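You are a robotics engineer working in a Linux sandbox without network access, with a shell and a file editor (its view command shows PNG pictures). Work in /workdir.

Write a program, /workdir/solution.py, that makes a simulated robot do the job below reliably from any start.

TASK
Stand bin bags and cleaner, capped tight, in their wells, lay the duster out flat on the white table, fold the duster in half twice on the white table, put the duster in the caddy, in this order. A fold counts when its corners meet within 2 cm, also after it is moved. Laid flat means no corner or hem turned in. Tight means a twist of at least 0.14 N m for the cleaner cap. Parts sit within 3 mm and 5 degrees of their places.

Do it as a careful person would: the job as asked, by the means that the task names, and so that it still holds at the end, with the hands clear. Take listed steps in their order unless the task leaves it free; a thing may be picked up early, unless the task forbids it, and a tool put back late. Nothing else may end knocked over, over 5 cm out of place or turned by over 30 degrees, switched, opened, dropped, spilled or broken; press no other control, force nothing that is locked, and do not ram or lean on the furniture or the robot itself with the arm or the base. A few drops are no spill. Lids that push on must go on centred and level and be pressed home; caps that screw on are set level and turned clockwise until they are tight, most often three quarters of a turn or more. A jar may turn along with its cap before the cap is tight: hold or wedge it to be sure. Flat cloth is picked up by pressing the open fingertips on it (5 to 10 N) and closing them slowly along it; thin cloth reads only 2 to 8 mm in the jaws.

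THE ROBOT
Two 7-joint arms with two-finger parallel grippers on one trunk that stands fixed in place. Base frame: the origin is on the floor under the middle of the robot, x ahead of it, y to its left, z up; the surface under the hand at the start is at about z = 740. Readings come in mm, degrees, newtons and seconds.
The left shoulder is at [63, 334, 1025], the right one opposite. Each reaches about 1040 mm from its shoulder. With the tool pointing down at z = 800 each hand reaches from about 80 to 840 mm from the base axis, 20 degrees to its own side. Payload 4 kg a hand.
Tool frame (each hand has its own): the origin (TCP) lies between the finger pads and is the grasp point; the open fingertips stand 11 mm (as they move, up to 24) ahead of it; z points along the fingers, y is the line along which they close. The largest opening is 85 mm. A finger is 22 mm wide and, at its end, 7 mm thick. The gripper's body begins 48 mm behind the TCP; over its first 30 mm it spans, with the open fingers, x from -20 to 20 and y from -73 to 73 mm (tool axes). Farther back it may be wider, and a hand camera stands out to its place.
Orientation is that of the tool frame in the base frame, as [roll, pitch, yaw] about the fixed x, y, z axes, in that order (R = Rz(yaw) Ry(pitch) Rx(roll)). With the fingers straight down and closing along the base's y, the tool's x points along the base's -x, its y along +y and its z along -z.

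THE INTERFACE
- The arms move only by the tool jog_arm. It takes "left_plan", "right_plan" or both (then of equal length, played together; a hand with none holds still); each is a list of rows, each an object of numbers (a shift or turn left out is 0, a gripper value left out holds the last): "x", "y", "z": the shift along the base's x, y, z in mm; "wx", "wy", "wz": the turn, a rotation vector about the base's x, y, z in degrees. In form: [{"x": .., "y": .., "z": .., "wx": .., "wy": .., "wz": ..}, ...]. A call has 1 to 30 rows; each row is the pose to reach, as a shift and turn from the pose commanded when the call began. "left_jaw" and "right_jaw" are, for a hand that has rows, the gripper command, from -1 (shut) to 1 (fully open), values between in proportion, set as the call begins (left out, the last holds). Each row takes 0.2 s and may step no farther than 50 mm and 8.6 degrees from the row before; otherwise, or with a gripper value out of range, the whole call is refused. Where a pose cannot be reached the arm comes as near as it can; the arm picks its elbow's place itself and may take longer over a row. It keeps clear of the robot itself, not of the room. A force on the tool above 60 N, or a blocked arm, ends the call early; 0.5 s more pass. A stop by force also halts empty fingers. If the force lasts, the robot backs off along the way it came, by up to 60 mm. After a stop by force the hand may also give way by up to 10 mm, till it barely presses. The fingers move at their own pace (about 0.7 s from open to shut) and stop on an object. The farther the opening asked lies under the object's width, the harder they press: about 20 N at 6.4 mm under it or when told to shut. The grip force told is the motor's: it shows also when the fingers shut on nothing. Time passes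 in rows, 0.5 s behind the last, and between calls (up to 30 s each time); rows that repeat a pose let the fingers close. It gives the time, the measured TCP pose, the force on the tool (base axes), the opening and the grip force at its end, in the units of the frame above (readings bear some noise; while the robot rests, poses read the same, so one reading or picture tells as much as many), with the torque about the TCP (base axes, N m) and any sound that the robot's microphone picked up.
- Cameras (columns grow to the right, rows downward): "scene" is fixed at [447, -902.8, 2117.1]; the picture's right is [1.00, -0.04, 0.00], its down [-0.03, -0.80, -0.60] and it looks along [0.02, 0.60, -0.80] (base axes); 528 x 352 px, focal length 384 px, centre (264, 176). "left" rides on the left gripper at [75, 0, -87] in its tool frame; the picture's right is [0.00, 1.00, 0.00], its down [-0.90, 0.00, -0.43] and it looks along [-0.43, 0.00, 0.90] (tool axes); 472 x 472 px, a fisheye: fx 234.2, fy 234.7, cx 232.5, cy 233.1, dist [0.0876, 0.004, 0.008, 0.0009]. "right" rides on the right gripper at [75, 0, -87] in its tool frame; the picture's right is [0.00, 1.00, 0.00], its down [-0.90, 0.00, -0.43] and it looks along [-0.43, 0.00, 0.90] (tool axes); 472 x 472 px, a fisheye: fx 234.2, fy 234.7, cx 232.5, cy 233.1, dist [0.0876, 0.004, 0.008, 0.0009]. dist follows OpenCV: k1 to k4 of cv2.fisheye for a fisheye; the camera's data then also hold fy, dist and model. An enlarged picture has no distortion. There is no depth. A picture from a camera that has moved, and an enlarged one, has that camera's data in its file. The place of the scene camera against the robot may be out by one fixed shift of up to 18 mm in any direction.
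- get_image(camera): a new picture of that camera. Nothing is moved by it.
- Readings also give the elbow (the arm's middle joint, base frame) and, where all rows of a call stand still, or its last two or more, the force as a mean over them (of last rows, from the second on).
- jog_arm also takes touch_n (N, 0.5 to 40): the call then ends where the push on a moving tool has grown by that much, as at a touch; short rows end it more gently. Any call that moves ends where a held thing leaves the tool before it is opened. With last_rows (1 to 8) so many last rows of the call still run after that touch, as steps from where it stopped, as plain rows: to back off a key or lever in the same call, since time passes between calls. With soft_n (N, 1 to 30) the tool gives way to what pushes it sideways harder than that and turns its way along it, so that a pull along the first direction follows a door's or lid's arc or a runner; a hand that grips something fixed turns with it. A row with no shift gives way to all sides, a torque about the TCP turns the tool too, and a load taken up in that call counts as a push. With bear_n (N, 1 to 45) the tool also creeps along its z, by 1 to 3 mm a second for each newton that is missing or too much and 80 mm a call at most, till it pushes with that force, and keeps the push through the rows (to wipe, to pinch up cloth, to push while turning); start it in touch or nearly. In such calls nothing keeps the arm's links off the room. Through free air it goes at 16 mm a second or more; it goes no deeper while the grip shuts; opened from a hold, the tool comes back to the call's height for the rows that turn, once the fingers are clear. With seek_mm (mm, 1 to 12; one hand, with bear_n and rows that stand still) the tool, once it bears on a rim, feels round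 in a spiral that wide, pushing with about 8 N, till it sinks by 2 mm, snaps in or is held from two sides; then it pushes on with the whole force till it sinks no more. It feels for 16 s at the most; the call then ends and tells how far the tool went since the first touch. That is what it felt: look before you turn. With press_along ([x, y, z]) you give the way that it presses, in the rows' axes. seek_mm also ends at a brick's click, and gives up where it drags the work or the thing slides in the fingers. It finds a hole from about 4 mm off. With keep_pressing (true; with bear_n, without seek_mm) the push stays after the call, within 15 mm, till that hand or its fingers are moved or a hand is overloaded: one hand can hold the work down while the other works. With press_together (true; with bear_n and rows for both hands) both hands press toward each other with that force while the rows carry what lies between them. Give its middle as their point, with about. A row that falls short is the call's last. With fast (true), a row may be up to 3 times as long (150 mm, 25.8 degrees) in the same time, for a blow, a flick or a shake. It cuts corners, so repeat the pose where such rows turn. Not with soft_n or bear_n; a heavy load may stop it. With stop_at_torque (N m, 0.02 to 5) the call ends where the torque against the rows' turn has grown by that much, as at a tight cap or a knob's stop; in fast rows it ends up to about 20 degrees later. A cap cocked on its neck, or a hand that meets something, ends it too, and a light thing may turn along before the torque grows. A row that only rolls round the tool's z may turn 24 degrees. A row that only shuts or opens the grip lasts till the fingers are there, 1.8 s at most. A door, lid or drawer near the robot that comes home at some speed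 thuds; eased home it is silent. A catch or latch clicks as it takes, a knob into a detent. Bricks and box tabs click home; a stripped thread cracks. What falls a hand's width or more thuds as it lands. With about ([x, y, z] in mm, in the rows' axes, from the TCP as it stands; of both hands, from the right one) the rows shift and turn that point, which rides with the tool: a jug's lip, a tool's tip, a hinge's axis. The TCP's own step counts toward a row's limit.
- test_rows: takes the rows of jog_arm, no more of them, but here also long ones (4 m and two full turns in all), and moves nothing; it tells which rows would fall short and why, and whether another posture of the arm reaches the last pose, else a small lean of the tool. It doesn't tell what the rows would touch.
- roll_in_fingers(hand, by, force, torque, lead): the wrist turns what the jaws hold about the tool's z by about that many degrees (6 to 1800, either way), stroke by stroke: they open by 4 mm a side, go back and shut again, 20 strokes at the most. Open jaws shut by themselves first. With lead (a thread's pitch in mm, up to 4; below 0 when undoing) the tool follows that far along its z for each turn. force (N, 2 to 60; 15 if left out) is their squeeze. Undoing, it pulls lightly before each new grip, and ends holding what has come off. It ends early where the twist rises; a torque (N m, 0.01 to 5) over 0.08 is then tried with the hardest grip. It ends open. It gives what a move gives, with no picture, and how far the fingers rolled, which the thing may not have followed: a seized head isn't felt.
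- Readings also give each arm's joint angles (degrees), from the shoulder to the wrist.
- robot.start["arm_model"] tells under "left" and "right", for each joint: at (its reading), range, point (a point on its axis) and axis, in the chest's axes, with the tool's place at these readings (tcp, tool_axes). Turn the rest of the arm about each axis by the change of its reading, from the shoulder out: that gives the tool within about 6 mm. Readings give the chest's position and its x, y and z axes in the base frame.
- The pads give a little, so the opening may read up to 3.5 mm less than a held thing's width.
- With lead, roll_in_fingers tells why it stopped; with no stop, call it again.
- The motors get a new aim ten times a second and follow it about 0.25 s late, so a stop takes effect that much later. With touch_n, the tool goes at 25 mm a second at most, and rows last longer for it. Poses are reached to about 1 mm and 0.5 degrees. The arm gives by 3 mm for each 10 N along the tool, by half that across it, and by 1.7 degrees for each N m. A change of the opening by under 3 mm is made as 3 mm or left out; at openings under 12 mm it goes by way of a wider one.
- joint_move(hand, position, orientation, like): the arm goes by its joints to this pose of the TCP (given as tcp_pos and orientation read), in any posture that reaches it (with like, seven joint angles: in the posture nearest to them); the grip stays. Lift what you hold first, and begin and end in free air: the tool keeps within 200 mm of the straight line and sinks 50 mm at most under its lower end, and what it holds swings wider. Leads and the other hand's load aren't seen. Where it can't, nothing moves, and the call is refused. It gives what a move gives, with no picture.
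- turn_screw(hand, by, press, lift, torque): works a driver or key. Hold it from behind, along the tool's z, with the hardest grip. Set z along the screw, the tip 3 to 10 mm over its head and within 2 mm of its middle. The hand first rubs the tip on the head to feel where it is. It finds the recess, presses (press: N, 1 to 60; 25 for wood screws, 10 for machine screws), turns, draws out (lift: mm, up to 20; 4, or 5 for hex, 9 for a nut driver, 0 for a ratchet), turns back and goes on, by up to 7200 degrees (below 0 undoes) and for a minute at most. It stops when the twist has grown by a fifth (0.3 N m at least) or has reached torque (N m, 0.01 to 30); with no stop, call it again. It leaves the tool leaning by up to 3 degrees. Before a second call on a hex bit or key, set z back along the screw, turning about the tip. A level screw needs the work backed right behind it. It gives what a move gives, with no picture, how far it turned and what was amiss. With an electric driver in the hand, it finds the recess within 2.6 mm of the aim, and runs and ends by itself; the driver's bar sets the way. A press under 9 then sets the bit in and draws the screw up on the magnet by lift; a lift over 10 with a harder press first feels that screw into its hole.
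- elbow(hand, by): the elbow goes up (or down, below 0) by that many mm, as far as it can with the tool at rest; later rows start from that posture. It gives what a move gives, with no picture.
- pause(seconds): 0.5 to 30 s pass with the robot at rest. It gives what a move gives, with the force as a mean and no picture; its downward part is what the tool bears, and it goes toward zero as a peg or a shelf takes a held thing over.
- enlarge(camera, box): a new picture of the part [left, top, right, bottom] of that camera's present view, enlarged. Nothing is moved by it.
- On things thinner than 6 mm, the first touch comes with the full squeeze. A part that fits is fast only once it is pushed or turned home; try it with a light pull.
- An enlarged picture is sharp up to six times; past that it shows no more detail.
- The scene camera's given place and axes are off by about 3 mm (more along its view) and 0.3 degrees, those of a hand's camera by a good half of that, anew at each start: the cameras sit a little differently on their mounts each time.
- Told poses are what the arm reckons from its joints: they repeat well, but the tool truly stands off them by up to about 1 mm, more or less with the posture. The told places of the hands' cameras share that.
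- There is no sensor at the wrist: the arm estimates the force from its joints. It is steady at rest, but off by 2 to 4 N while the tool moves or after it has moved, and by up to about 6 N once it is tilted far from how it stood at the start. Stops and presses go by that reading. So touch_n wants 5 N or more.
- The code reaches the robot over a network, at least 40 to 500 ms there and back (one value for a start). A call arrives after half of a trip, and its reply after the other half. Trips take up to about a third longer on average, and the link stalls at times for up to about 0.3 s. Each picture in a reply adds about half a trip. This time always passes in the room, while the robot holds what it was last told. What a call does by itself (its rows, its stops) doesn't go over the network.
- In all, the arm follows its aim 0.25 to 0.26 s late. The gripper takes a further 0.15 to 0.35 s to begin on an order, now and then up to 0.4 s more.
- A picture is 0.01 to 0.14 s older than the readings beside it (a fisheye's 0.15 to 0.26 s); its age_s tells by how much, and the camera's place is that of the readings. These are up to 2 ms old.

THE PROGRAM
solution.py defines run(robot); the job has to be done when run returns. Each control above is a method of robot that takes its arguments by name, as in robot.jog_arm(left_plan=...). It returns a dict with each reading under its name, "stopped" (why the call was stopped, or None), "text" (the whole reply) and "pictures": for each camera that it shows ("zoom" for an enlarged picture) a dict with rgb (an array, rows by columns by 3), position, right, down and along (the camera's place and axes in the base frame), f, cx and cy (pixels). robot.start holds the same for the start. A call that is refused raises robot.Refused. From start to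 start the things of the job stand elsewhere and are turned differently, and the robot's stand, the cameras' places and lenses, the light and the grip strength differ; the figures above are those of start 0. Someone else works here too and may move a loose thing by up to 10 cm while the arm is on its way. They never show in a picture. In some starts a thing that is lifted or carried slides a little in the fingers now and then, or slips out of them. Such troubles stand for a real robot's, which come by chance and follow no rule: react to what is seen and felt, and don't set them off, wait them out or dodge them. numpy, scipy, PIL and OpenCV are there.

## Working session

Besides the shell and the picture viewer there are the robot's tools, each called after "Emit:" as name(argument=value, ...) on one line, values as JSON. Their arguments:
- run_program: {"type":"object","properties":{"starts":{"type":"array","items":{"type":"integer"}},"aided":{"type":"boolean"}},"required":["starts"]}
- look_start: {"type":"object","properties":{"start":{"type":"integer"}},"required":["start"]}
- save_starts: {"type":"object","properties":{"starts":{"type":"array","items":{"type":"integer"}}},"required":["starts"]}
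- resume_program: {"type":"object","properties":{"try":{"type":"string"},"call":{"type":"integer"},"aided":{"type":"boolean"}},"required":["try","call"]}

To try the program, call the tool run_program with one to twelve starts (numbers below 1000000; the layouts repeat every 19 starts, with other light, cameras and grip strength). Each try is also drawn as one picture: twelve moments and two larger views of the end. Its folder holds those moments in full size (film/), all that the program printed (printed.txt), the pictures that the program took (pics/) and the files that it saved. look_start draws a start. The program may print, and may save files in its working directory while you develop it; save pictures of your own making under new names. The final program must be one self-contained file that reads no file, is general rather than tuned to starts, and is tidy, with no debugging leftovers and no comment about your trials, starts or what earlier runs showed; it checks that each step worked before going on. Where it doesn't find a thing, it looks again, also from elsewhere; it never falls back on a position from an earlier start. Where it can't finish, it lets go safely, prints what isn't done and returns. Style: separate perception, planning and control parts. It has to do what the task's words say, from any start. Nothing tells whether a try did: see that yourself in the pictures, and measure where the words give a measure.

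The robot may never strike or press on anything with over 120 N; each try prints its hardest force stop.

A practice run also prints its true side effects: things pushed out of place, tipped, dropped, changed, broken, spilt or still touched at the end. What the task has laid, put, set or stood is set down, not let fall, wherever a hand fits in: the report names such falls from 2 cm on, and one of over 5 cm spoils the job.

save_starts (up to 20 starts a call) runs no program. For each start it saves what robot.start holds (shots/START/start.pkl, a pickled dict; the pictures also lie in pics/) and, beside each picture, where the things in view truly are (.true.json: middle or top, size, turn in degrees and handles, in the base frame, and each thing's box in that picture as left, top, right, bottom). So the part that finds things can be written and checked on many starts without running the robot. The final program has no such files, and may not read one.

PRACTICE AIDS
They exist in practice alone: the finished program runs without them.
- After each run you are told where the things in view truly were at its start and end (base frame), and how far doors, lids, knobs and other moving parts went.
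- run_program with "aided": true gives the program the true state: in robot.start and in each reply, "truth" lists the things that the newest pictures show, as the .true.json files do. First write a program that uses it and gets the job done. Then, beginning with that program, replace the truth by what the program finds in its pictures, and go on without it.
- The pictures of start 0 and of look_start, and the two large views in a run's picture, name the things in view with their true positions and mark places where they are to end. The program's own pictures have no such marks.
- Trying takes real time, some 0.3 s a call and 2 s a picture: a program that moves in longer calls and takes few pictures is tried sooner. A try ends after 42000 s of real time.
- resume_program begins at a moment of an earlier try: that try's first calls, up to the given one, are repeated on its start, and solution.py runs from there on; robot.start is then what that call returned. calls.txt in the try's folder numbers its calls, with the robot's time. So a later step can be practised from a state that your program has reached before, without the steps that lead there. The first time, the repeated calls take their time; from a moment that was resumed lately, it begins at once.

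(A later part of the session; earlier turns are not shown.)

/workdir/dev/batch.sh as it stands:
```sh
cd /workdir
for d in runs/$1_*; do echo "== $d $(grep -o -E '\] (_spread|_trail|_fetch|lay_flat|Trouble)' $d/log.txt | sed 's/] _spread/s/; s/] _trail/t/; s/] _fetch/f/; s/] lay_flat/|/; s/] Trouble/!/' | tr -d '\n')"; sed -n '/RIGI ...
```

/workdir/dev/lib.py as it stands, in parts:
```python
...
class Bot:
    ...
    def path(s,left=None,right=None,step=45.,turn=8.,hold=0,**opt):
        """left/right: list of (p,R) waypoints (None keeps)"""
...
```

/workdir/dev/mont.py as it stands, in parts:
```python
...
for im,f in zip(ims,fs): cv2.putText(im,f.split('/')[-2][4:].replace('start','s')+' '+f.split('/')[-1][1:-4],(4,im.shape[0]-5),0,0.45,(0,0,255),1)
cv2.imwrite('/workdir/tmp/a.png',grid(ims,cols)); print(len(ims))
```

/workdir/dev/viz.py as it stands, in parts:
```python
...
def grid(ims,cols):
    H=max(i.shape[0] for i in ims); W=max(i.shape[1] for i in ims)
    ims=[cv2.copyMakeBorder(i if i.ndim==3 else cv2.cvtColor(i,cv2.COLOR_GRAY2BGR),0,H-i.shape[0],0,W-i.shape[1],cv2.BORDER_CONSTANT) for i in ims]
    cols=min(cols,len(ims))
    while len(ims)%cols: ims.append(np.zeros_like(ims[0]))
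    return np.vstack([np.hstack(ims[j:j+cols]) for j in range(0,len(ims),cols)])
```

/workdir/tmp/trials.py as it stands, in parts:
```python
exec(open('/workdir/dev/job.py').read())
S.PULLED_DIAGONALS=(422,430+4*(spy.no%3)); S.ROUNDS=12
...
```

```bash
cd /workdir; sh dev/batch.sh 086
```

```text
== runs/086_start38 ttttttttttss|!s|
[502] Trouble: the duster did not come to lie flat.
[563] smooth pred a 23 b 18 diag 396 425
[587] 0.0 [155 301] 0.520 || left (5,-7) right (2,-6)
[602] 1.1 [154 305] 0.531 || left (4,-5) right (2,-5)
[615] 0.0 [155 162] 0.271 || (3,-6) (-1,-13) (6,4) spread 18 top 37
[630] 3.7 [153 163] 0.266 || (0,8) (4,16) (-2,-2) spread 19 top 36
[640] -0.8 [153 167] 0.269 || (-5,7) (-1,16) (-7,-1) spread 18 top 31
[656] 1.6 [152 156] 0.262 || (-1,7) (5,11) (-4,-7) spread 20 top 44
== runs/086_start40 tss|fttsss|
[287] smooth pred a 10 b 11 diag 412 426
[310] 0.8 [156 304] 0.535 || left (4,-3) right (6,-3)
[325] 0.9 [156 301] 0.531 || left (4,-3) right (6,-3)
[338] 0.7 [154 150] 0.261 || (7,-2) (9,-1) (5,9) spread 11 top 33
[354] 4.5 [151 151] 0.259 || (-6,2) (-8,0) (-4,-9) spread 11 top 32
[364] 1.4 [153 153] 0.258 || (-7,3) (-10,2) (-7,-9) spread 12 top 31
[381] 0.0 [152 153] 0.252 || (-7,5) (-11,-1) (-13,-14) spread 20 top 46
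[570] smooth pred a 10 b 10 diag 410 424
[593] 0.2 [155 305] 0.533 || left (4,-7) right (-1,-5)
[608] 0.0 [155 303] 0.528 || left (4,-6) right (-2,-5)
[621] 1.1 [154 152] 0.258 || (-2,-5) (-3,-5) (-4,3) spread 8 top 33
[636] 3.7 [150 154] 0.256 || (1,5) (3,8) (5,-1) spread 9 top 31
[646] -0.1 [155 156] 0.257 || (1,5) (2,8) (3,-2) spread 10 top 28
[663] 0.0 [153 151] 0.244 || (2,7) (3,4) (0,-8) spread 15 top 43
== runs/086_start41 tttttss|
[410] smooth pred a 12 b 16 diag 401 421
[434] -0.2 [155 301] 0.521 || left (6,-6) right (4,-7)
[449] 1.0 [155 307] 0.524 || left (9,-1) right (4,-6)
[462] -0.4 [150 156] 0.265 || (5,-6) (2,-10) (-3,-1) spread 10 top 33
[478] 3.4 [151 157] 0.262 || (-4,7) (-1,10) (7,3) spread 12 top 29
[488] 0.0 [150 157] 0.260 || (-5,7) (-5,10) (0,1) spread 11 top 30
[505] 0.0 [151 156] 0.255 || (-5,10) (-5,12) (-5,-3) spread 15 top 44
== runs/086_start45 ts|ftttttss|
[261] smooth pred a 7 b 8 diag 413 424
[284] -0.0 [155 307] 0.537 || left (0,-14) right (3,-5)
[299] 0.1 [156 309] 0.537 || left (4,-5) right (3,-6)
[312] 0.0 [157 155] 0.272 || (4,-5) (3,-13) (1,-4) spread 13 top 40
[327] 2.6 [156 157] 0.270 || (-3,6) (-3,14) (0,4) spread 14 top 37
[337] 1.9 [155 160] 0.270 || (-3,6) (-4,14) (-3,2) spread 15 top 33
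[354] 2.3 [152 157] 0.259 || (-8,6) (-8,10) (-8,-3) spread 13 top 45
[599] smooth pred a 7 b 9 diag 411 422
[622] 0.5 [154 304] 0.526 || left (-1,-5) right (0,-2)
[637] 0.9 [153 305] 0.527 || left (0,-4) right (0,-2)
[650] 0.0 [156 154] 0.270 || (0,-2) (-2,-17) (1,-11) spread 17 top 38
[665] 5.4 [154 156] 0.268 || (2,4) (2,18) (0,11) spread 18 top 36
[676] -0.7 [155 160] 0.269 || (1,3) (1,18) (-1,10) spread 18 top 35
[693] 0.0 [159 158] 0.279 || (3,1) (6,12) (-2,-1) spread 15 top 46
== runs/086_start46 ttsss!s|fttttss|
[298] Trouble: the hands did not get over the duster.
[361] smooth pred a 16 b 23 diag 398 425
[384] 0.6 [156 298] 0.521 || left (6,-5) right (4,-7)
[399] 1.0 [155 307] 0.537 || left (5,-5) right (4,-7)
[411] 1.3 [155 307] 0.534 || left (6,-5) right (4,-7)
[424] 2.7 [156 161] 0.273 || (5,-7) (6,-14) (8,1) spread 15 top 39
[439] 4.6 [153 161] 0.269 || (-5,7) (-6,15) (-7,0) spread 16 top 41
[449] 2.0 [155 164] 0.270 || (-7,7) (-11,14) (-13,-1) spread 18 top 36
[465] 3.8 [147 162] 0.250 || (-4,7) (-9,10) (-16,-11) spread 22 top 50
[677] smooth pred a 11 b 3 diag 405 415
[700] 1.0 [153 299] 0.517 || left (-3,0) right (1,5)
[715] 2.2 [155 307] 0.534 || left (-3,3) right (1,6)
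[728] 3.5 [157 161] 0.270 || (6,-2) (-3,-25) (3,-13) spread 25 top 41
[743] 5.8 [154 161] 0.263 || (-4,1) (4,25) (1,12) spread 25 top 42
[753] 1.0 [154 160] 0.265 || (-6,1) (3,25) (-1,12) spread 26 top 41
[769] 0.0 [152 157] 0.254 || (-3,2) (9,21) (-1,6) spread 23 top 45
    c298 t=625.6 jog_arm left_jaw=0.22 right_jaw=0.22 !! left hand out of reach, approached as far as the arm can: row 14 (row 14: the arm would meet the other arm; short by 8.0 mm and 0.0 degrees) # [[608,-71,
== runs/086_start47 !tss|fttttt!ttss|
[315] smooth pred a 16 b 22 diag 396 423
[338] 0.1 [157 305] 0.529 || left (6,-1) right (5,-3)
[353] 1.1 [155 308] 0.532 || left (8,-3) right (5,-2)
[366] 0.0 [152 160] 0.271 || (6,-3) (4,-11) (4,10) spread 21 top 39
[381] 6.8 [150 160] 0.264 || (-5,3) (-1,12) (1,-8) spread 20 top 43
[391] 0.4 [153 166] 0.266 || (-9,3) (-6,11) (-5,-8) spread 19 top 38
[407] 3.7 [156 161] 0.272 || (-8,3) (-2,9) (-6,-11) spread 20 top 51
[554] Trouble: the duster is not between the fingers.
[701] smooth pred a 9 b 13 diag 406 421
[724] -0.0 [153 307] 0.534 || left (8,-10) right (0,-10)
[740] 0.4 [153 310] 0.534 || left (7,-7) right (0,-9)
[752] 0.5 [154 310] 0.529 || left (8,-2) right (0,-9)
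[765] 1.9 [155 161] 0.272 || (0,-9) (1,-22) (-4,-10) spread 22 top 37
[780] 3.1 [153 161] 0.268 || (-1,10) (0,24) (4,11) spread 24 top 39
[790] -1.2 [157 168] 0.268 || (-1,9) (-4,24) (-3,10) spread 24 top 38
[807] 3.6 [150 164] 0.259 || (-3,7) (-9,17) (-11,1) spread 19 top 48
== runs/086_start48 !tt!tsss|ftss|
[249] Trouble: the duster is not between the fingers.
[386] smooth pred a 6 b 7 diag 413 422
[409] 0.0 [152 302] 0.523 || left (-2,4) right (7,3)
[424] 0.1 [155 305] 0.528 || left (-1,6) right (7,3)
[437] 0.0 [152 157] 0.261 || (7,2) (-1,-8) (4,15) spread 24 top 38
[452] 6.5 [150 159] 0.257 || (-6,-3) (1,9) (1,-14) spread 23 top 38
[462] 0.6 [153 164] 0.264 || (-7,-2) (0,9) (-4,-14) spread 23 top 36
[478] 0.0 [154 156] 0.262 || (-7,1) (2,8) (-6,-14) spread 23 top 43
[604] smooth pred a 11 b 11 diag 409 425
[628] -0.1 [153 305] 0.530 || left (8,-8) right (-5,-9)
[643] -0.3 [153 306] 0.530 || left (9,-9) right (-5,-9)
[656] 0.0 [154 150] 0.257 || (-4,-9) (-6,-10) (-8,-8) spread 12 top 35
[672] 3.0 [150 154] 0.256 || (4,10) (7,13) (9,8) spread 15 top 36
[682] 0.0 [152 156] 0.259 || (5,10) (5,13) (6,6) spread 14 top 28
[698] -0.2 [153 152] 0.252 || (5,11) (5,7) (2,-3) spread 14 top 42
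== runs/086_start49 !!!!!
    c123 t=248.8 jog_arm  !! stops so far: 1, the hardest at 77 N | stopped in row 11 (right hand): the force on the tool passed its limit at 77 N (the readings are from after the stop) (hand on the other arm);
    c124 t=250.4 jog_arm  !! stops so far: 2, the hardest at 77 N | stopped in row 2 (right hand): the force on the tool passed its limit at 70 N (the readings are from after the stop) (hand on the other arm); 
    c125 t=252.0 jog_arm  !! stops so far: 3, the hardest at 77 N | stopped in row 2 (right hand): the force on the tool passed its limit at 66 N (the readings are from after the stop) (hand on the other arm); 
== runs/086_start50 ttsss|ftsss|!
[342] smooth pred a 16 b 20 diag 398 423
[365] 0.2 [156 305] 0.529 || left (6,-6) right (5,-9)
[380] 1.3 [154 309] 0.535 || left (7,-2) right (5,-8)
[393] 0.8 [156 158] 0.266 || (5,-9) (5,-12) (2,-5) spread 13 top 40
[408] 4.2 [151 158] 0.259 || (-4,8) (-5,12) (-1,5) spread 13 top 41
[419] -1.0 [154 163] 0.260 || (-5,8) (-8,12) (-6,5) spread 14 top 41
[435] 1.4 [152 156] 0.257 || (-5,10) (-6,11) (-7,-2) spread 13 top 44
[585] smooth pred a 13 b 17 diag 404 425
[608] -0.0 [155 307] 0.529 || left (6,-8) right (-6,-8)
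[623] 0.6 [156 304] 0.530 || left (5,-7) right (-5,-9)
[635] -0.4 [156 303] 0.527 || left (5,-5) right (-5,-8)
[641] Trouble: the left hand did not close on the duster's overhanging edge.
== runs/086_start53 tstttttsss|
[481] smooth pred a 22 b 18 diag 397 425
[504] 0.1 [155 301] 0.520 || left (6,-5) right (4,-6)
[519] 0.6 [153 303] 0.525 || left (4,-3) right (5,-6)
[532] -0.1 [157 158] 0.268 || (4,-6) (-1,-24) (0,-14) spread 24 top 37
[547] 4.1 [154 158] 0.263 || (-4,5) (-1,24) (1,16) spread 24 top 38
[557] 0.8 [153 157] 0.263 || (-4,6) (-3,24) (-2,16) spread 24 top 38
[573] 3.4 [150 160] 0.263 || (-4,7) (1,18) (1,3) spread 18 top 43
== runs/086_start55 ttttss|ftt!ttsss|!
[372] smooth pred a 10 b 14 diag 408 425
[395] 0.0 [153 302] 0.525 || left (-1,-4) right (-1,-2)
[411] -0.5 [154 301] 0.517 || left (-1,-2) right (-1,-2)
[424] 0.0 [151 159] 0.266 || (-1,-2) (-4,-9) (0,9) spread 18 top 36
[439] 6.4 [150 159] 0.260 || (2,3) (6,12) (5,-4) spread 16 top 34
[449] 0.2 [155 158] 0.260 || (-5,3) (-2,11) (-5,-5) spread 16 top 33
[466] 1.6 [155 157] 0.264 || (0,4) (4,7) (-3,-12) spread 20 top 41
[527] Trouble: the duster is not between the fingers.
[691] smooth pred a 4 b 3 diag 415 420
[714] 0.1 [154 305] 0.536 || left (7,-6) right (5,-5)
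[734] -0.5 [155 306] 0.537 || left (8,-6) right (5,-5)
[754] 0.1 [154 306] 0.536 || left (8,-5) right (5,-5)
[774] -0.0 [154 306] 0.536 || left (8,-5) right (5,-5)
[789] 0.5 [154 308] 0.533 || left (6,-5) right (5,-5)
[789] Trouble: the duster did not slide to the table's left edge.
== runs/086_start56 tts|!tts|
[297] smooth pred a 10 b 12 diag 409 425
[320] -0.1 [152 305] 0.521 || left (5,-8) right (1,-7)
[340] -0.2 [152 304] 0.520 || left (5,-8) right (1,-7)
[355] -0.3 [154 304] 0.523 || left (4,-8) right (1,-7)
[361] Trouble: the left hand did not close on the duster's overhanging edge.
[476] smooth pred a 17 b 23 diag 399 427
[499] -0.1 [154 306] 0.522 || left (1,-10) right (0,-9)
[515] 1.6 [152 307] 0.528 || left (2,-9) right (1,-9)
[528] 1.5 [155 150] 0.262 || (1,-9) (1,-8) (0,-5) spread 9 top 35
[544] 8.1 [149 150] 0.253 || (-2,11) (-1,9) (2,8) spread 11 top 32
[554] 0.8 [154 158] 0.257 || (-7,11) (-7,10) (-8,7) spread 13 top 29
[570] -1.8 [151 151] 0.248 || (1,17) (0,11) (0,6) spread 17 top 42
```

```bash
cd /workdir && cat > dev/flips.py <<'EOF'
import sys,glob,re,json,numpy as np,math
def order(C):
    m=C[:,:2].mean(0); a=[math.degrees(math.atan2(*(c[:2]-m)[::-1])) for c in C]
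    return [int(np.argmin([abs((x-t+180)%360-180) for x in a])) for t in (135,-135,-45,45)]
YS=[90,-60,40,40,40,-60,40,-60,40,-60,-60,-10,90,-60,-10,40,-10,40,40]
for b in sys.argv[1:]:
  for d in sorted(glob.glob(f'/workdir/runs/{b}_*')):
    no=int(d.split('start')[1]); edge=YS[no%19]+600
    L=open(d+'/log.txt').read().split('\n'); C=None; hist=[]
    for i,l in enumerate(L):
        m=re.search(r'# (\[\[.*?\]\])',l)
        if m: C=np.array(json.loads(m.group(1)),float); hist.append((i,C,l))
        if 'FLAT' in l: o=order(C); ids=[o[1],o[2],o[3],o[0]]
        if re.search(r"\] clamp \([\d.]+, 'left",l):
            pre=hist[-5][1][ids]; cl=hist[-1][1][ids]
            nx=[(np.array(json.loads(re.search(r'# (\[\[.*?\]\])',k).group(1)),float)[ids],k) for k in L[i:i+10] if '# [[' in k]
            f=lambda C:f'{C[0,1]-C[1,1]:3.0f}{C[0,1]-C[2,1]:4.0f}{C[0,1]-C[3,1]:4.0f}'
            p=lambda l:json.loads(re.search(r'\|l n=\d+ p=(\[.*?\])',l).group(1))
            est=float(re.search(r'high=array\(\[ ?[\d.]+, +([\d.]+)',''.join(k for k in L if 'RIGID' in k)).group(1))
            fl=[k for k in L[:i] if 'inspect' in k][-1]; fl=[float(a) for a in re.findall(r'-?\d+\.',fl)[:4]]
            print(no,f'edge{est-edge:+.0f} seen {fl[1]-edge:.0f} pre c3 {pre[2,1]-edge:3.0f} z{pre[2,2]-740:3.0f} c4 {pre[3,1]-edge:3.0f} z{pre[3,2]-740:3.0f} | clamp',re.search(r'\(([\d.]+)',l).group(1),f'c3 {cl[2,1]-edge:3.0f} z{cl[2,2]-740:3.0f} c4 {cl[3,1]-edge:3.0f} z{cl[3,2]-740:3.0f} dc1 {cl[0,1]-pre[0,1]:2.0f} |',' |'.join(f(c) for c,_ in (nx[0],nx[1],nx[3])),'o',re.search(r' o=([\d.]+)',nx[0][1]).group(1))
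EOF
python3 dev/flips.py 084 086; grep -E "c(63[6-9]|64[01]) " runs/086_start50/log.txt | sed -E 's/ tz=[^ ]*//; s/ j=[^ ]*//' | cut -c1-250;  grep -E "c(35[6-9]|36[01]) " runs/086_start56/log.txt | sed -E 's/ tz=[^ ]*//; s/ j=[^ ]*//'| cut -c1-250; grep -E "c(71[5-9]|72[0-8]) " runs/086_start55/log.txt | sed -E 's/ tz=[^ ]*//; s/#.*//' | cut -c1-250
```

```text
42 edge+0 seen 25 pre c3  23 z  2 c4  32 z-12 | clamp 6.1 c3  26 z  8 c4  38 z  1 dc1  3 |  11  17  15 | 11  20  21 | 11  20  21 o 5.4
43 edge+0 seen 28 pre c3  25 z  4 c4  32 z-11 | clamp 5.2 c3  22 z 20 c4  31 z 18 dc1  5 |  12  19  21 | 12  20  11 | 12  19  14 o 4.9
48 edge+0 seen 28 pre c3  27 z  0 c4  29 z-20 | clamp 6.1 c3  25 z 25 c4  34 z 13 dc1  3 |  10  21  19 |  9  21  18 | 10  22  24 o 5.4
53 edge+2 seen 33 pre c3  33 z -2 c4  30 z-22 | clamp 4.4 c3  43 z 13 c4  20 z-32 dc1  9 |   7  27-146 |  7  34-146 |  7  35-146 o 2.9
54 edge-2 seen 24 pre c3  22 z  7 c4  30 z-10 | clamp 5.3 c3  23 z 12 c4  34 z  6 dc1  4 |  12  17   4 | 12  18  12 | 12  20  12 o 4.8
38 edge+0 seen 27 pre c3  26 z -1 c4  31 z -8 | clamp 5.2 c3  28 z 10 c4  33 z  7 dc1  5 |   6  12   9 |  6  11  -5 |  6  13  -4 o 4.8
40 edge+2 seen 31 pre c3  28 z 10 c4  31 z -2 | clamp 6.0 c3  25 z 17 c4  30 z  7 dc1  1 |   3   0 -16 |  3   1  -9 |  2   1  -9 o 5.3
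40 edge+2 seen 28 pre c3  26 z  7 c4  32 z -3 | clamp 6.0 c3  25 z 15 c4  32 z  5 dc1  2 |   5   5 -11 |  5   5  -3 |  5   5  -3 o 5.3
41 edge+2 seen 30 pre c3  29 z  6 c4  30 z-15 | clamp 5.5 c3  19 z 27 c4  33 z 16 dc1  1 |   6   9   1 |  6  10  -1 |  6  10   1 o 5.1
45 edge-2 seen 22 pre c3  25 z  5 c4  30 z  0 | clamp 5.3 c3  22 z 16 c4  26 z 16 dc1  2 |   5  10  -1 |  5  13   4 |  5  13   4 o 4.8
45 edge-2 seen 25 pre c3  26 z  9 c4  30 z -1 | clamp 5.5 c3  22 z 23 c4  29 z 10 dc1  4 |   2  16  13 |  2  16  11 |  2  17  11 o 5.3
46 edge-2 seen 25 pre c3  27 z  3 c4  32 z -5 | clamp 5.5 c3  23 z 16 c4  27 z 14 dc1  2 |   7  15   9 |  7  14  -1 |  7  14  -1 o 5.2
46 edge-2 seen 25 pre c3  24 z 16 c4  21 z -7 | clamp 5.5 c3  22 z 25 c4  26 z  5 dc1  6 |   2  23  11 |  2  24  11 |  2  25  13 o 5.2
47 edge+2 seen 28 pre c3  30 z  1 c4  33 z -5 | clamp 5.6 c3  27 z 15 c4  29 z 13 dc1  1 |   3  10   2 |  3  10 -10 |  3  11 -10 o 5.3
47 edge+2 seen 29 pre c3  27 z -2 c4  29 z-20 | clamp 5.9 c3  30 z 12 c4  37 z  5 dc1  3 |  10  19   4 | 10  21   8 |  9  22  10 o 5.3
48 edge-2 seen 28 pre c3  29 z  9 c4  23 z -5 | clamp 5.4 c3  28 z 15 c4  25 z  4 dc1  5 |  -2   4 -11 | -2   7 -15 | -2   8 -15 o 5.1
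48 edge-2 seen 26 pre c3  23 z  9 c4  32 z  4 | clamp 5.4 c3  17 z 22 c4  23 z 22 dc1  3 |   9  10  14 |  9  11   9 |  9  10   8 o 5.1
50 edge+2 seen 29 pre c3  25 z 14 c4  27 z-11 | clamp 5.2 c3  22 z 18 c4  30 z  1 dc1  5 |   9  11   3 |  9  12   4 |  9  12   5 o 4.7
53 edge+2 seen 30 pre c3  29 z  3 c4  32 z-11 | clamp 5.9 c3  29 z 28 c4  33 z 14 dc1  6 |   6  20   5 |  6  21   1 |  6  24  14 o 5.9
55 edge+2 seen 27 pre c3  26 z -3 c4  28 z-13 | clamp 5.6 c3  31 z  6 c4  29 z  2 dc1  5 |   2   4  -7 |  2   5 -10 |  2   9  -9 o 5.2
56 edge+2 seen 29 pre c3  23 z 19 c4  32 z -1 | clamp 5.3 c3  24 z 20 c4  33 z  9 dc1  2 |   9   7   1 |  9   8   6 |  9   8   5 o 4.8
    c636 t=1120.6 jog_arm left_jaw=0.41 |l n=13 p=[478.2,759.5,751.9] f=[0.1,1.5,2.2] o=60.3 g=0.1 # [[558,724,730],[567,431,743],[562,423,743],[563,719,744]] open=0.53 top=752
    c637 t=1123.9 jog_arm touch_n=10 |l n=7 p=[511.5,706.4,751.4] f=[-0.4,0.4,1.9] o=60.3 g=0.1 # [[559,724,733],[567,431,743],[562,423,743],[564,718,747]] open=0.52 top=752
    c638 t=1125.1 jog_arm left_jaw=-0.22 |l n=3 p=[505.8,715.1,754.5] f=[-1.0,0.3,1.9] o=33.3 g=0.0 # [[555,724,741],[567,431,743],[562,423,743],[563,717,756]] open=0.52 top=761
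    c639 t=1127.5 jog_arm left_jaw=-1.0 |l n=4 p=[505.1,717.1,757.3] f=[-0.4,-0.6,3.4] o=16.1 g=29.7 # [[547,724,754],[568,434,743],[563,425,743],[562,720,752]] open=0.53 top=764
    c640 t=1128.8 jog_arm left_jaw=-0.22 |l n=2 p=[505.0,717.3,756.5] f=[-0.7,0.0,1.7] o=33.3 g=0.0 # [[550,727,747],[568,433,743],[563,425,743],[562,721,753]] open=0.53 top=759
    c641 t=1129.8 jog_arm  |l n=2 p=[478.5,759.3,751.7] f=[-0.4,0.6,1.3] o=33.3 g=0.1 # [[553,723,725],[568,433,743],[563,425,743],[563,721,741]] open=0.53 top=752
    c356 t=611.6 jog_arm left_jaw=0.41 |l n=13 p=[475.1,708.8,751.2] f=[-2.3,2.7,1.2] o=60.5 g=0.3 # [[564,369,756],[565,666,749],[561,674,739],[563,376,743]] open=0.53 top=759
    c357 t=614.8 jog_arm touch_n=10 |l n=7 p=[506.9,657.4,751.4] f=[-1.7,4.6,2.7] o=60.5 g=0.1 # [[564,369,756],[565,666,749],[561,674,739],[563,376,743]] open=0.53 top=759
    c358 t=616.0 jog_arm left_jaw=-0.22 |l n=3 p=[502.8,665.0,755.1] f=[-1.5,3.4,1.2] o=33.1 g=0.1 # [[564,369,756],[566,663,756],[560,672,745],[563,375,743]] open=0.52 top=759
    c359 t=617.4 jog_arm left_jaw=-1.0 |l n=4 p=[501.5,666.4,757.0] f=[-1.5,2.5,3.1] o=16.3 g=28.5 # [[565,372,756],[564,667,756],[556,676,747],[564,378,743]] open=0.52 top=762
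    c360 t=618.6 jog_arm left_jaw=-0.22 |l n=2 p=[501.0,667.1,756.0] f=[-1.4,2.9,1.8] o=33.1 g=0.1 # [[565,372,756],[564,667,755],[557,675,741],[564,378,743]] open=0.53 top=759
    c361 t=619.6 jog_arm  |l n=2 p=[474.9,708.9,751.4] f=[-0.9,0.8,0.8] o=33.1 g=0.1 # [[565,372,756],[565,668,748],[559,675,734],[564,378,743]] open=0.53 top=759
    c715 t=1409.5 jog_arm right_jaw=1.0 |r n=1 p=[412.0,115.6,1061.0] f=[0.5,1.3,-1.4] o=85.2 g=0.0 j=[60,37,18,52,-11,92,-45] 
    c716 t=1413.9 joint_move hand=right |r n=0 p=[430.0,-400.7,1049.7] f=[0.4,2.4,-0.9] o=85.2 g=0.0 j=[-16,10,-6,94,1,76,10] 
    c717 t=1417.8 jog_arm left_jaw=0.65 |l n=15 p=[490.2,203.3,811.6] f=[0.2,0.6,2.9] o=70.5 g=0.0 j=[38,40,34,105,-31,45,-78] 
    c718 t=1419.4 jog_arm  |l n=4 p=[490.3,202.4,775.9] f=[-0.3,-0.5,2.2] o=70.5 g=0.1 j=[37,43,31,106,-34,40,-76] 
    c719 t=1420.9 jog_arm bear_n=5.5 press_along=[0, 0, -1] |l n=4 p=[490.1,202.7,773.4] f=[-0.3,-0.6,2.8] o=70.5 g=0.1 j=[37,44,31,106,-34,40,-76] 
    c720 t=1427.7 jog_arm bear_n=5.5 press_along=[0, 0, -1] |l n=30 p=[490.5,584.2,755.9] f=[-2.1,-4.0,7.1] o=70.9 g=1.6 j=[-14,49,26,96,-30,42,-35] 
    c721 t=1428.9 jog_arm bear_n=5.5 press_along=[0, 0, -1] |l n=2 p=[489.7,609.1,756.1] f=[0.7,-1.5,6.3] o=70.9 g=0.8 j=[-17,50,26,93,-29,44,-33] 
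    c722 t=1430.7 jog_arm  |l n=5 p=[489.8,608.8,854.7] f=[0.2,0.5,-0.1] o=70.5 g=0.1 j=[-14,41,31,90,-24,56,-38] 
    c723 t=1432.1 jog_arm left_jaw=1.0 |l n=3 p=[489.8,609.4,959.9] f=[-0.8,0.7,1.0] o=85.2 g=0.2 j=[-13,34,34,81,-19,71,-42] 
    c724 t=1436.6 joint_move hand=left |l n=0 p=[415.9,521.6,1061.4] f=[-0.2,0.8,-1.1] o=85.2 g=0.1 j=[-28,13,0,88,0,78,29] 
    c725 t=1437.6 jog_arm  |l n=1 p=[416.1,521.7,1061.2] f=[-0.2,0.9,-1.0] o=85.2 g=0.0 j=[-28,13,0,88,0,78,29] 
    c727 t=1439.0 jog_arm left_jaw=1.0 |l n=1 p=[416.0,521.7,1061.2] f=[-0.3,0.9,-0.9] o=85.2 g=0.0 j=[-28,13,0,88,0,78,29] 
    c728 t=1441.0 joint_move hand=left |l n=0 p=[399.8,541.0,1050.2] f=[-0.9,-0.1,1.6] o=85.2 g=0.1 j=[-36,13,-5,90,1,76,11] 
```

```bash
cd /workdir && grep -v '^    c' runs/086_start49/log.txt | grep Trouble | cut -c1-150 | head -8; awk '/c(8[0-9]|9[0-9]|1[0-2][0-9]) /' runs/086_start49/log.txt | grep -v -E "enlarge|get_image" | sed -E 's/ tz=[^ ]*//; s/#.*//; s/ f=[^ ]*//; s/jog_arm//; s/^ *//' | cut -c1-150
```

```text
[80 t=157 r=110] Trouble: the cleaner cap is not between the fingers.
[122 t=246 r=201] Trouble: the cap did not go down over the neck.
[156 t=322 r=270] Trouble: the fingers did not close on the fallen cleaner cap.
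[190 t=399 r=321] Trouble: the fingers did not close on the fallen cleaner cap.
[246 t=517 r=405] Trouble: the bottle is not where it was set down.
    raise Trouble("the bottle is not where it was set down")
sol.Trouble: the bottle is not where it was set down
c80 t=157.1  right_jaw=-0.76 |r n=2 p=[396.0,-192.7,930.7] o=9.9 g=0.0 j=[16,16,-7,111,3,53,-25] 
c81 t=158.8   |r n=4 p=[396.1,-192.6,960.5] o=9.9 g=0.1 j=[16,14,-7,108,2,59,-24] 
c82 t=163.1  right_jaw=1.0 |r n=11 p=[444.4,-532.5,972.5] o=85.3 g=0.2 j=[-23,21,7,95,-3,64,30] 
c85 t=166.7  right_jaw=1.0 |r n=7 p=[445.3,-361.4,973.2] o=85.3 g=0.0 j=[-3,15,2,103,0,62,5] 
c88 t=170.2  right_jaw=1.0 |r n=7 p=[444.8,-192.0,972.2] o=85.3 g=0.0 j=[16,18,-4,99,1,63,-21] 
c91 t=173.8  right_jaw=1.0 |r n=7 p=[445.1,-22.1,973.5] o=85.3 g=0.1 j=[34,29,-7,82,3,69,-41] 
c94 t=178.7  right_jaw=1.0 |r n=11 p=[358.5,-261.1,849.3] o=85.3 g=0.0 j=[11,19,-2,128,1,33,-14] 
c97 t=182.7  right_jaw=0.41 |r n=10 p=[435.9,-259.3,795.7] o=60.1 g=0.1 j=[9,33,-2,118,2,29,2] 
c98 t=183.9   |r n=1 p=[435.0,-258.7,796.2] o=60.1 g=0.1 j=[9,33,-2,118,2,29,2] 
c99 t=184.9   |r n=1 p=[435.1,-258.8,796.2] o=60.1 g=0.1 j=[9,33,-2,118,2,29,2] 
c100 t=186.1   |r n=1 p=[435.6,-259.4,796.2] o=60.1 g=0.0 j=[10,33,-2,118,2,30,2] 
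c101 t=188.3  touch_n=10 |r n=1 p=[435.2,-259.5,765.7] o=60.1 g=0.0 j=[9,37,-2,118,2,25,3] 
c102 t=190.4  right_jaw=-1.0 |r n=3 p=[435.2,-259.5,765.8] o=33.2 g=28.5 j=[9,37,-2,118,2,25,3] 
c103 t=194.1   |r n=14 p=[365.2,-80.3,967.6] o=32.8 g=28.6 j=[35,17,-5,102,2,61,-41] 
c105 t=202.4  left_jaw=1.0 |l n=30 p=[439.9,183.2,960.3] o=85.3 g=0.0 j=[-45,36,-43,113,-37,52,122] 
c106 t=204.7  left_jaw=1.0 |l n=7 p=[439.8,-4.4,798.6] o=85.3 g=0.1 j=[-34,92,-59,113,-47,14,154] 
c107 t=206.4   |r n=4 p=[365.2,-80.3,967.6] o=32.8 g=28.9 j=[35,17,-5,102,2,61,-41] 
c109 t=208.1   |l n=1 p=[440.3,-9.7,798.2] o=85.3 g=0.1 j=[-33,92,-59,113,-47,14,154] 
c110 t=209.2   |l n=1 p=[440.2,-9.5,798.2] o=85.3 g=0.0 j=[-34,92,-60,113,-47,14,154] 
c111 t=210.3   |l n=1 p=[440.9,-10.9,798.0] o=85.3 g=0.1 j=[-34,92,-60,113,-47,13,154] 
c112 t=214.0  touch_n=10 |l n=2 p=[439.7,-77.0,780.4] o=85.3 g=0.1 j=[-26,100,-66,109,-46,4,155] 
c113 t=216.1  left_jaw=-1.0 |l n=3 p=[439.4,-76.6,780.4] o=48.0 g=28.2 j=[-26,100,-66,109,-46,4,155] 
c114 t=217.8   |r n=4 p=[365.0,-81.4,968.5] o=32.8 g=28.3 j=[35,16,-5,102,2,61,-41] 
c116 t=220.6   |r n=6 p=[441.1,-80.8,919.9] o=32.8 g=28.8 j=[30,27,-4,96,2,57,-35] 
c117 t=221.7   |r n=1 p=[440.9,-80.8,920.1] o=32.8 g=28.5 j=[30,27,-4,96,2,57,-35] 
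c118 t=224.2  touch_n=7 |r n=8 p=[440.7,-80.7,906.2] o=32.8 g=28.6 j=[31,28,-4,97,2,55,-35] !! stopped in row 8 (right hand): the force on the tool ch
c119 t=225.7  bear_n=6 |r n=3 p=[440.8,-80.5,906.2] o=32.8 g=28.7 j=[30,28,-4,97,2,55,-35] 
c120 t=242.8  bear_n=10 seek_mm=6 |r n=2 p=[441.6,-73.5,906.1] o=32.8 g=29.1 j=[31,29,-4,96,2,56,-35] !! the right tool went since the first touch: [0
c121 t=244.2  touch_n=7 |r n=3 p=[442.6,-74.4,906.3] o=32.8 g=28.3 j=[31,29,-4,96,2,56,-35] !! stopped in row 3 (right hand): the force on the tool ch
c122 t=245.8  bear_n=6 |r n=3 p=[442.6,-74.7,906.2] o=32.8 g=28.7 j=[31,29,-4,96,2,56,-35] 
c123 t=248.8   |r n=11 p=[501.7,7.6,825.8] o=33.2 g=28.3 j=[36,46,-2,80,2,54,-40] !! stops so far: 1, the hardest at 77 N | stopped in row 11 (right h
c124 t=250.4   |r n=2 p=[506.4,9.2,823.5] o=34.0 g=28.8 j=[36,46,-2,80,2,54,-40] !! stops so far: 2, the hardest at 77 N | stopped in row 2 (right han
c125 t=252.0   |r n=2 p=[509.1,10.0,821.8] o=34.0 g=28.4 j=[36,46,-2,80,1,53,-40] !! stops so far: 3, the hardest at 77 N | stopped in row 2 (right ha
c126 t=253.9   |r n=2 p=[511.6,11.2,820.4] o=34.0 g=28.9 j=[35,46,-2,80,1,53,-39] !! stops so far: 4, the hardest at 77 N | stopped in row 2 (right ha
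c127 t=255.4  touch_n=7 |r n=18 p=[511.8,10.9,820.0] o=34.0 g=29.4 j=[35,47,-2,79,1,53,-39] !! stops so far: 4, the hardest at 77 N | stopped in row 3
c128 t=257.0  bear_n=6 |r n=3 p=[513.1,11.4,819.6] o=34.0 g=29.0 j=[35,47,-2,79,1,53,-39] !! stops so far: 4, the hardest at 77 N 
c129 t=258.1  touch_n=7 |r n=18 p=[512.6,11.2,819.6] o=34.0 g=29.1 j=[35,47,-2,80,1,52,-39] !! stops so far: 4, the hardest at 77 N | stopped in row 1
```

View /workdir/runs/086_start49/film.png

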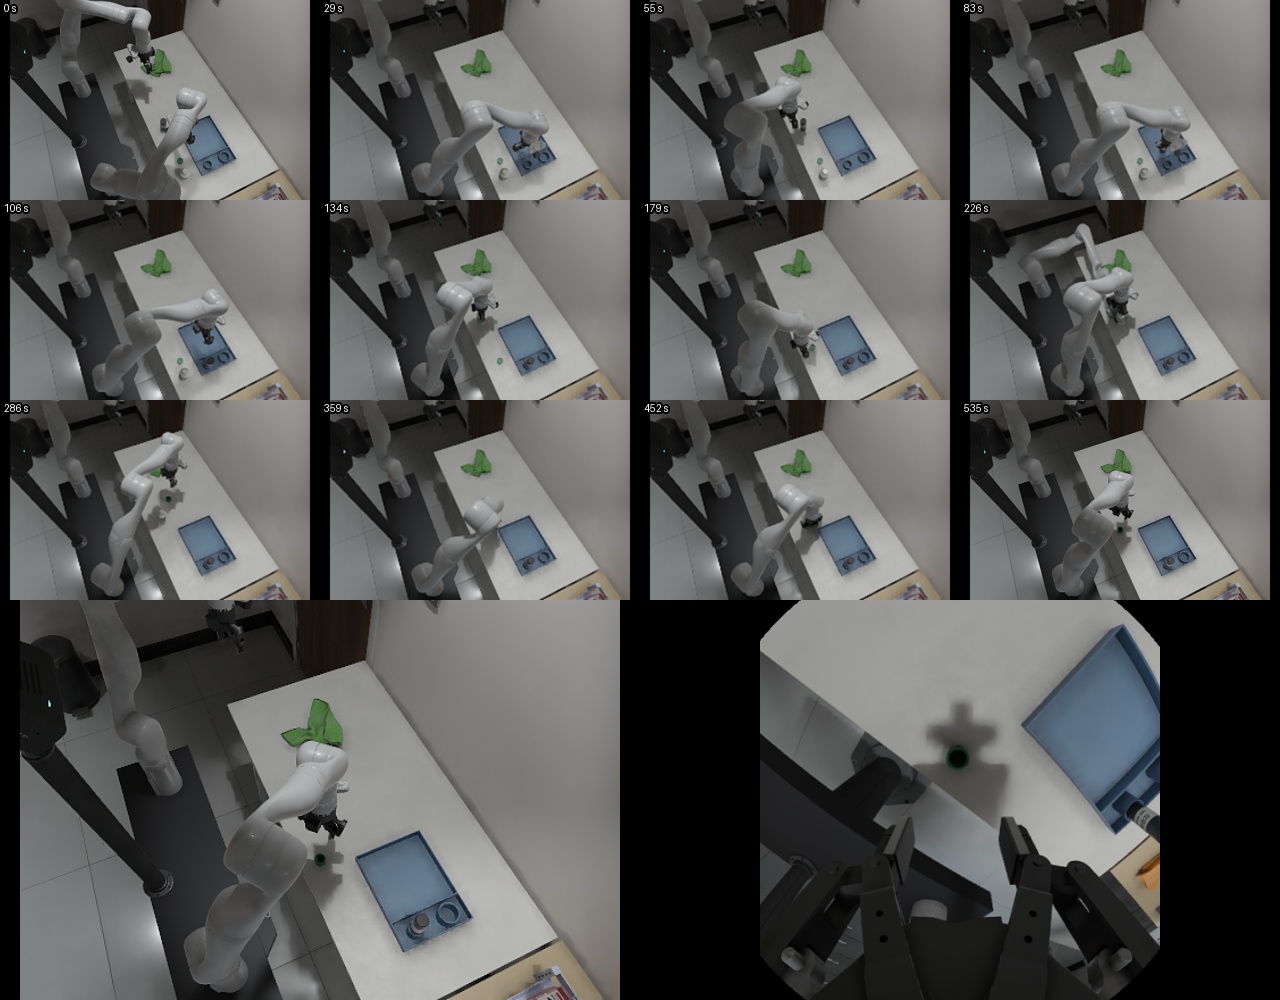

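```bash
cd /workdir && awk '/c(7[5-9]|13[0-9]|14[4-9]|15[0-7]|18[0-9]|190|2[0-4][0-9]) /' runs/086_start49/log.txt | grep -v -E "enlarge|get_image" | sed -E 's/ tz=[^ ]*//; s/#.*//; s/ f=[^ ]*//; s/ j=[^ ]*//; s/ g=[^ ]*//; s/jog_arm//; s/^ *//; s/!! stops so far: 4, the hardest at 77 N//; s/ t=[0-9.]*//; s/(right|left)_jaw=[^ ]*//; s/\.[0-9]//g; s/  */ /g' | cut -c1-130 | paste - - ; ls runs/086_start49/pics | wc -l; ls runs/086_start49/pics | head -70 | tail -8
```

```text
c75 |r n=1 p=[439,-349,795] o=60 	c76 |r n=1 p=[438,-348,796] o=60 
c77 touch_n=10 |r n=1 p=[438,-349,765] o=60 	c78 |r n=3 p=[439,-349,766] o=34 
c79 |r n=16 p=[396,-192,930] o=0 !! heard: thud | stopped in row 10 (right hand): the held thing left the tool; the commanded pose	c130 bear_n=6 |r n=3 p=[513,11,819] o=34 
c131 |r n=6 p=[551,44,775] o=34 	c132 |r n=1 p=[552,44,780] o=34 
c133 |r n=1 p=[552,46,779] o=34 	c134 |r n=1 p=[552,45,780] o=34 
c135 touch_n=7 |r n=5 p=[552,45,771] o=34 | stopped in row 5 (right hand): the force on the tool changed by as much as was asked (	c136 bear_n=6 |r n=3 p=[552,45,764] o=34 
c137 |r n=2 p=[552,45,762] o=56 	c138 |r n=7 p=[552,45,960] o=56 
c139 |l n=2 p=[452,-74,776] o=85 	c146 |r n=19 p=[551,43,826] o=58 
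c147 touch_n=12 |r n=2 p=[551,44,767] o=58 	c148 |r n=3 p=[551,44,768] o=33 
c149 |r n=20 p=[461,-158,794] o=33 	c150 touch_n=6 |r n=11 p=[463,-157,793] o=33 | stopped in row 4 (right hand): the force on the tool changed by as much as was aske
c151 |r n=2 p=[463,-157,793] o=58 	c152 |r n=7 p=[461,-159,960] o=58 
c153 |r n=12 p=[459,-208,802] o=58 	c154 touch_n=12 |r n=2 p=[460,-169,765] o=58 
c155 |r n=3 p=[460,-169,765] o=0 	c156 |r n=2 p=[460,-169,765] o=58 
c157 |r n=8 p=[460,-169,959] o=58 	c180 |r n=12 p=[460,-208,802] o=58 
c181 touch_n=12 |r n=2 p=[459,-170,764] o=58 	c182 |r n=3 p=[460,-170,764] o=33 
c183 |r n=15 p=[474,-131,829] o=33 !! stops so far: 5, the hardest at 77 N | stopped in row 14 (right hand): the force on the tool	c184 touch_n=6 |r n=23 p=[475,-132,779] o=33 !! heard: thud | stops so far: 5, the hardest at 77 N | stopped in row 19 (right hand
c185 |r n=2 p=[475,-132,779] o=58 !! stops so far: 5, the hardest at 77 N 	c186 |r n=7 p=[474,-113,959] o=58 !! stops so far: 5, the hardest at 77 N 
c187 |r n=15 p=[460,-208,805] o=58 !! stops so far: 5, the hardest at 77 N 	c188 touch_n=12 |r n=2 p=[459,-169,765] o=58 !! stops so far: 5, the hardest at 77 N 
c189 |r n=3 p=[459,-169,765] o=0 !! stops so far: 5, the hardest at 77 N 	c190 |r n=2 p=[459,-169,765] o=58 !! stops so far: 5, the hardest at 77 N 
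c201 |r n=7 p=[444,-22,973] o=85 !! stops so far: 5, the hardest at 77 N 	c204 |r n=8 p=[407,-123,849] o=85 !! stops so far: 5, the hardest at 77 N 
c206 |r n=8 p=[411,-132,849] o=85 !! stops so far: 5, the hardest at 77 N 	c208 |r n=8 p=[406,-153,849] o=85 !! stops so far: 5, the hardest at 77 N 
c210 |r n=8 p=[411,-128,848] o=85 !! stops so far: 5, the hardest at 77 N 	c212 |r n=8 p=[410,-135,849] o=85 !! stops so far: 5, the hardest at 77 N 
c214 |r n=12 p=[428,-184,848] o=85 !! stops so far: 5, the hardest at 77 N 	c216 |r n=11 p=[407,-131,929] o=85 !! stops so far: 5, the hardest at 77 N 
c218 |r n=17 p=[483,-131,827] o=58 !! stops so far: 5, the hardest at 77 N 	c219 touch_n=12 |r n=2 p=[484,-132,766] o=58 !! stops so far: 5, the hardest at 77 N 
c220 |r n=3 p=[484,-132,767] o=33 !! stops so far: 5, the hardest at 77 N 	c221 |r n=14 p=[459,-160,790] o=33 !! stops so far: 5, the hardest at 77 N 
c222 touch_n=6 |r n=9 p=[459,-160,767] o=33 !! stops so far: 5, the hardest at 77 N | stopped in row 9 (right hand): the force on 	c223 |r n=2 p=[460,-160,767] o=58 !! stops so far: 5, the hardest at 77 N 
c224 |r n=8 p=[459,-160,958] o=58 !! stops so far: 5, the hardest at 77 N 	c225 |r n=15 p=[385,-160,930] o=85 !! stops so far: 5, the hardest at 77 N 
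c227 |r n=19 p=[470,-107,804] o=58 !! stops so far: 5, the hardest at 77 N 	c228 touch_n=12 |r n=2 p=[469,-145,765] o=58 !! stops so far: 5, the hardest at 77 N 
c229 |r n=3 p=[469,-145,765] o=33 !! stops so far: 5, the hardest at 77 N 	c230 |r n=14 p=[469,-162,789] o=33 !! stops so far: 5, the hardest at 77 N 
c231 touch_n=6 |r n=10 p=[468,-162,764] o=33 !! stops so far: 5, the hardest at 77 N | stopped in row 10 (right hand): the force o	c232 |r n=2 p=[468,-162,764] o=58 !! stops so far: 5, the hardest at 77 N 
c233 |r n=8 p=[466,-201,959] o=58 !! stops so far: 5, the hardest at 77 N 	c234 |r n=18 p=[394,-154,849] o=85 !! stops so far: 5, the hardest at 77 N 
c237 |r n=12 p=[469,-154,795] o=60 !! stops so far: 5, the hardest at 77 N 	c238 |r n=1 p=[469,-154,795] o=60 !! stops so far: 5, the hardest at 77 N 
c239 |r n=1 p=[469,-153,797] o=60 !! stops so far: 5, the hardest at 77 N 	c240 |r n=1 p=[467,-153,795] o=60 !! stops so far: 5, the hardest at 77 N 
c241 touch_n=10 |r n=1 p=[469,-154,766] o=60 !! stops so far: 5, the hardest at 77 N 	c242 |r n=3 p=[469,-154,766] o=33 !! stops so far: 5, the hardest at 77 N 
c243 |r n=13 p=[365,-80,968] o=33 !! stops so far: 5, the hardest at 77 N 	c245 |r n=8 p=[382,-128,967] o=33 !! stops so far: 5, the hardest at 77 N 
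c247 |r n=10 p=[412,-129,780] o=33 !! stops so far: 5, the hardest at 77 N 	c248 |r n=1 p=[413,-129,779] o=33 !! stops so far: 5, the hardest at 77 N 
c249 |r n=1 p=[413,-128,780] o=33 !! stops so far: 5, the hardest at 77 N 	
144
113_zoom.json
113_zoom.png
114_zoom.json
114_zoom.png
116_zoom.json
116_zoom.png
117_zoom.json
117_zoom.png
```

```bash
cd /workdir && ls runs/086_start49/pics | grep png | tr '\n' ' ' | sed 's/_zoom.png//g'; python3 - <<'EOF'
import glob,cv2,sys,os
sys.path.insert(0,'/workdir/dev')
from viz import *
ims=[]
for n in (72,73,95,96,143,144,145,178,179,205,207,215,217,226,235,236):
    f=f'/workdir/runs/086_start49/pics/{n:03d}_zoom.png'
    if os.path.exists(f):
        i=cv2.imread(f); i=cv2.resize(np.clip(i*2.2,0,255).astype(np.uint8),(240,240),interpolation=cv2.INTER_AREA); cv2.putText(i,str(n),(3,14),0,0.5,(0,255,255),1); ims.append(i)
cv2.imwrite('/workdir/tmp/a.png',grid(ims,8))
EOF
grep -E "enlarge|get_image" runs/086_start49/calls.txt | awk '{print $1}' | tr '\n' ' '
```

```text
000_left.png 000_right.png 000_scene.png 006_left.png 010_right.png 011 014 017 019 020 023 024 027 028 030 031 034 036 039 041 052 065 068_right.png 069 071 092 093 106 107 110 111 113 114 116 117 120 121 130 135 143 177 178 194 195 197 198 200 201 204 205 207 208 232 233 235 236 238 239 241 242 244 246 248 251 253 255 257 267 277 278 287 289 4 7 8 10 12 14 15 17 18 20 21 23 24 26 28 30 32 40 50 52 53 55 71 72 83 84 86 87 89 90 92 93 95 96 104 108 115 144 145 159 160 162 163 165 166 168 169 171 172 193 194 196 197 199 200 202 203 205 207 209 211 213 215 217 226 235 236 244 246 
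```

```bash
cd /workdir && python3 - <<'EOF'
import glob,cv2,sys,os
sys.path.insert(0,'/workdir/dev')
from viz import *
ims=[]
for n in (92,93,120,121,177,178,207,208,244,246,253,255,257,267,277,278):
    f=f'/workdir/runs/086_start49/pics/{n:03d}_zoom.png'
    i=cv2.imread(f); i=cv2.resize(np.clip(i*2.2,0,255).astype(np.uint8),(200,200),interpolation=cv2.INTER_AREA); cv2.putText(i,str(n),(3,14),0,0.5,(0,255,255),1); ims.append(i)
cv2.imwrite('/workdir/tmp/a.png',grid(ims,8))
EOF
```

```text
(no output)
```

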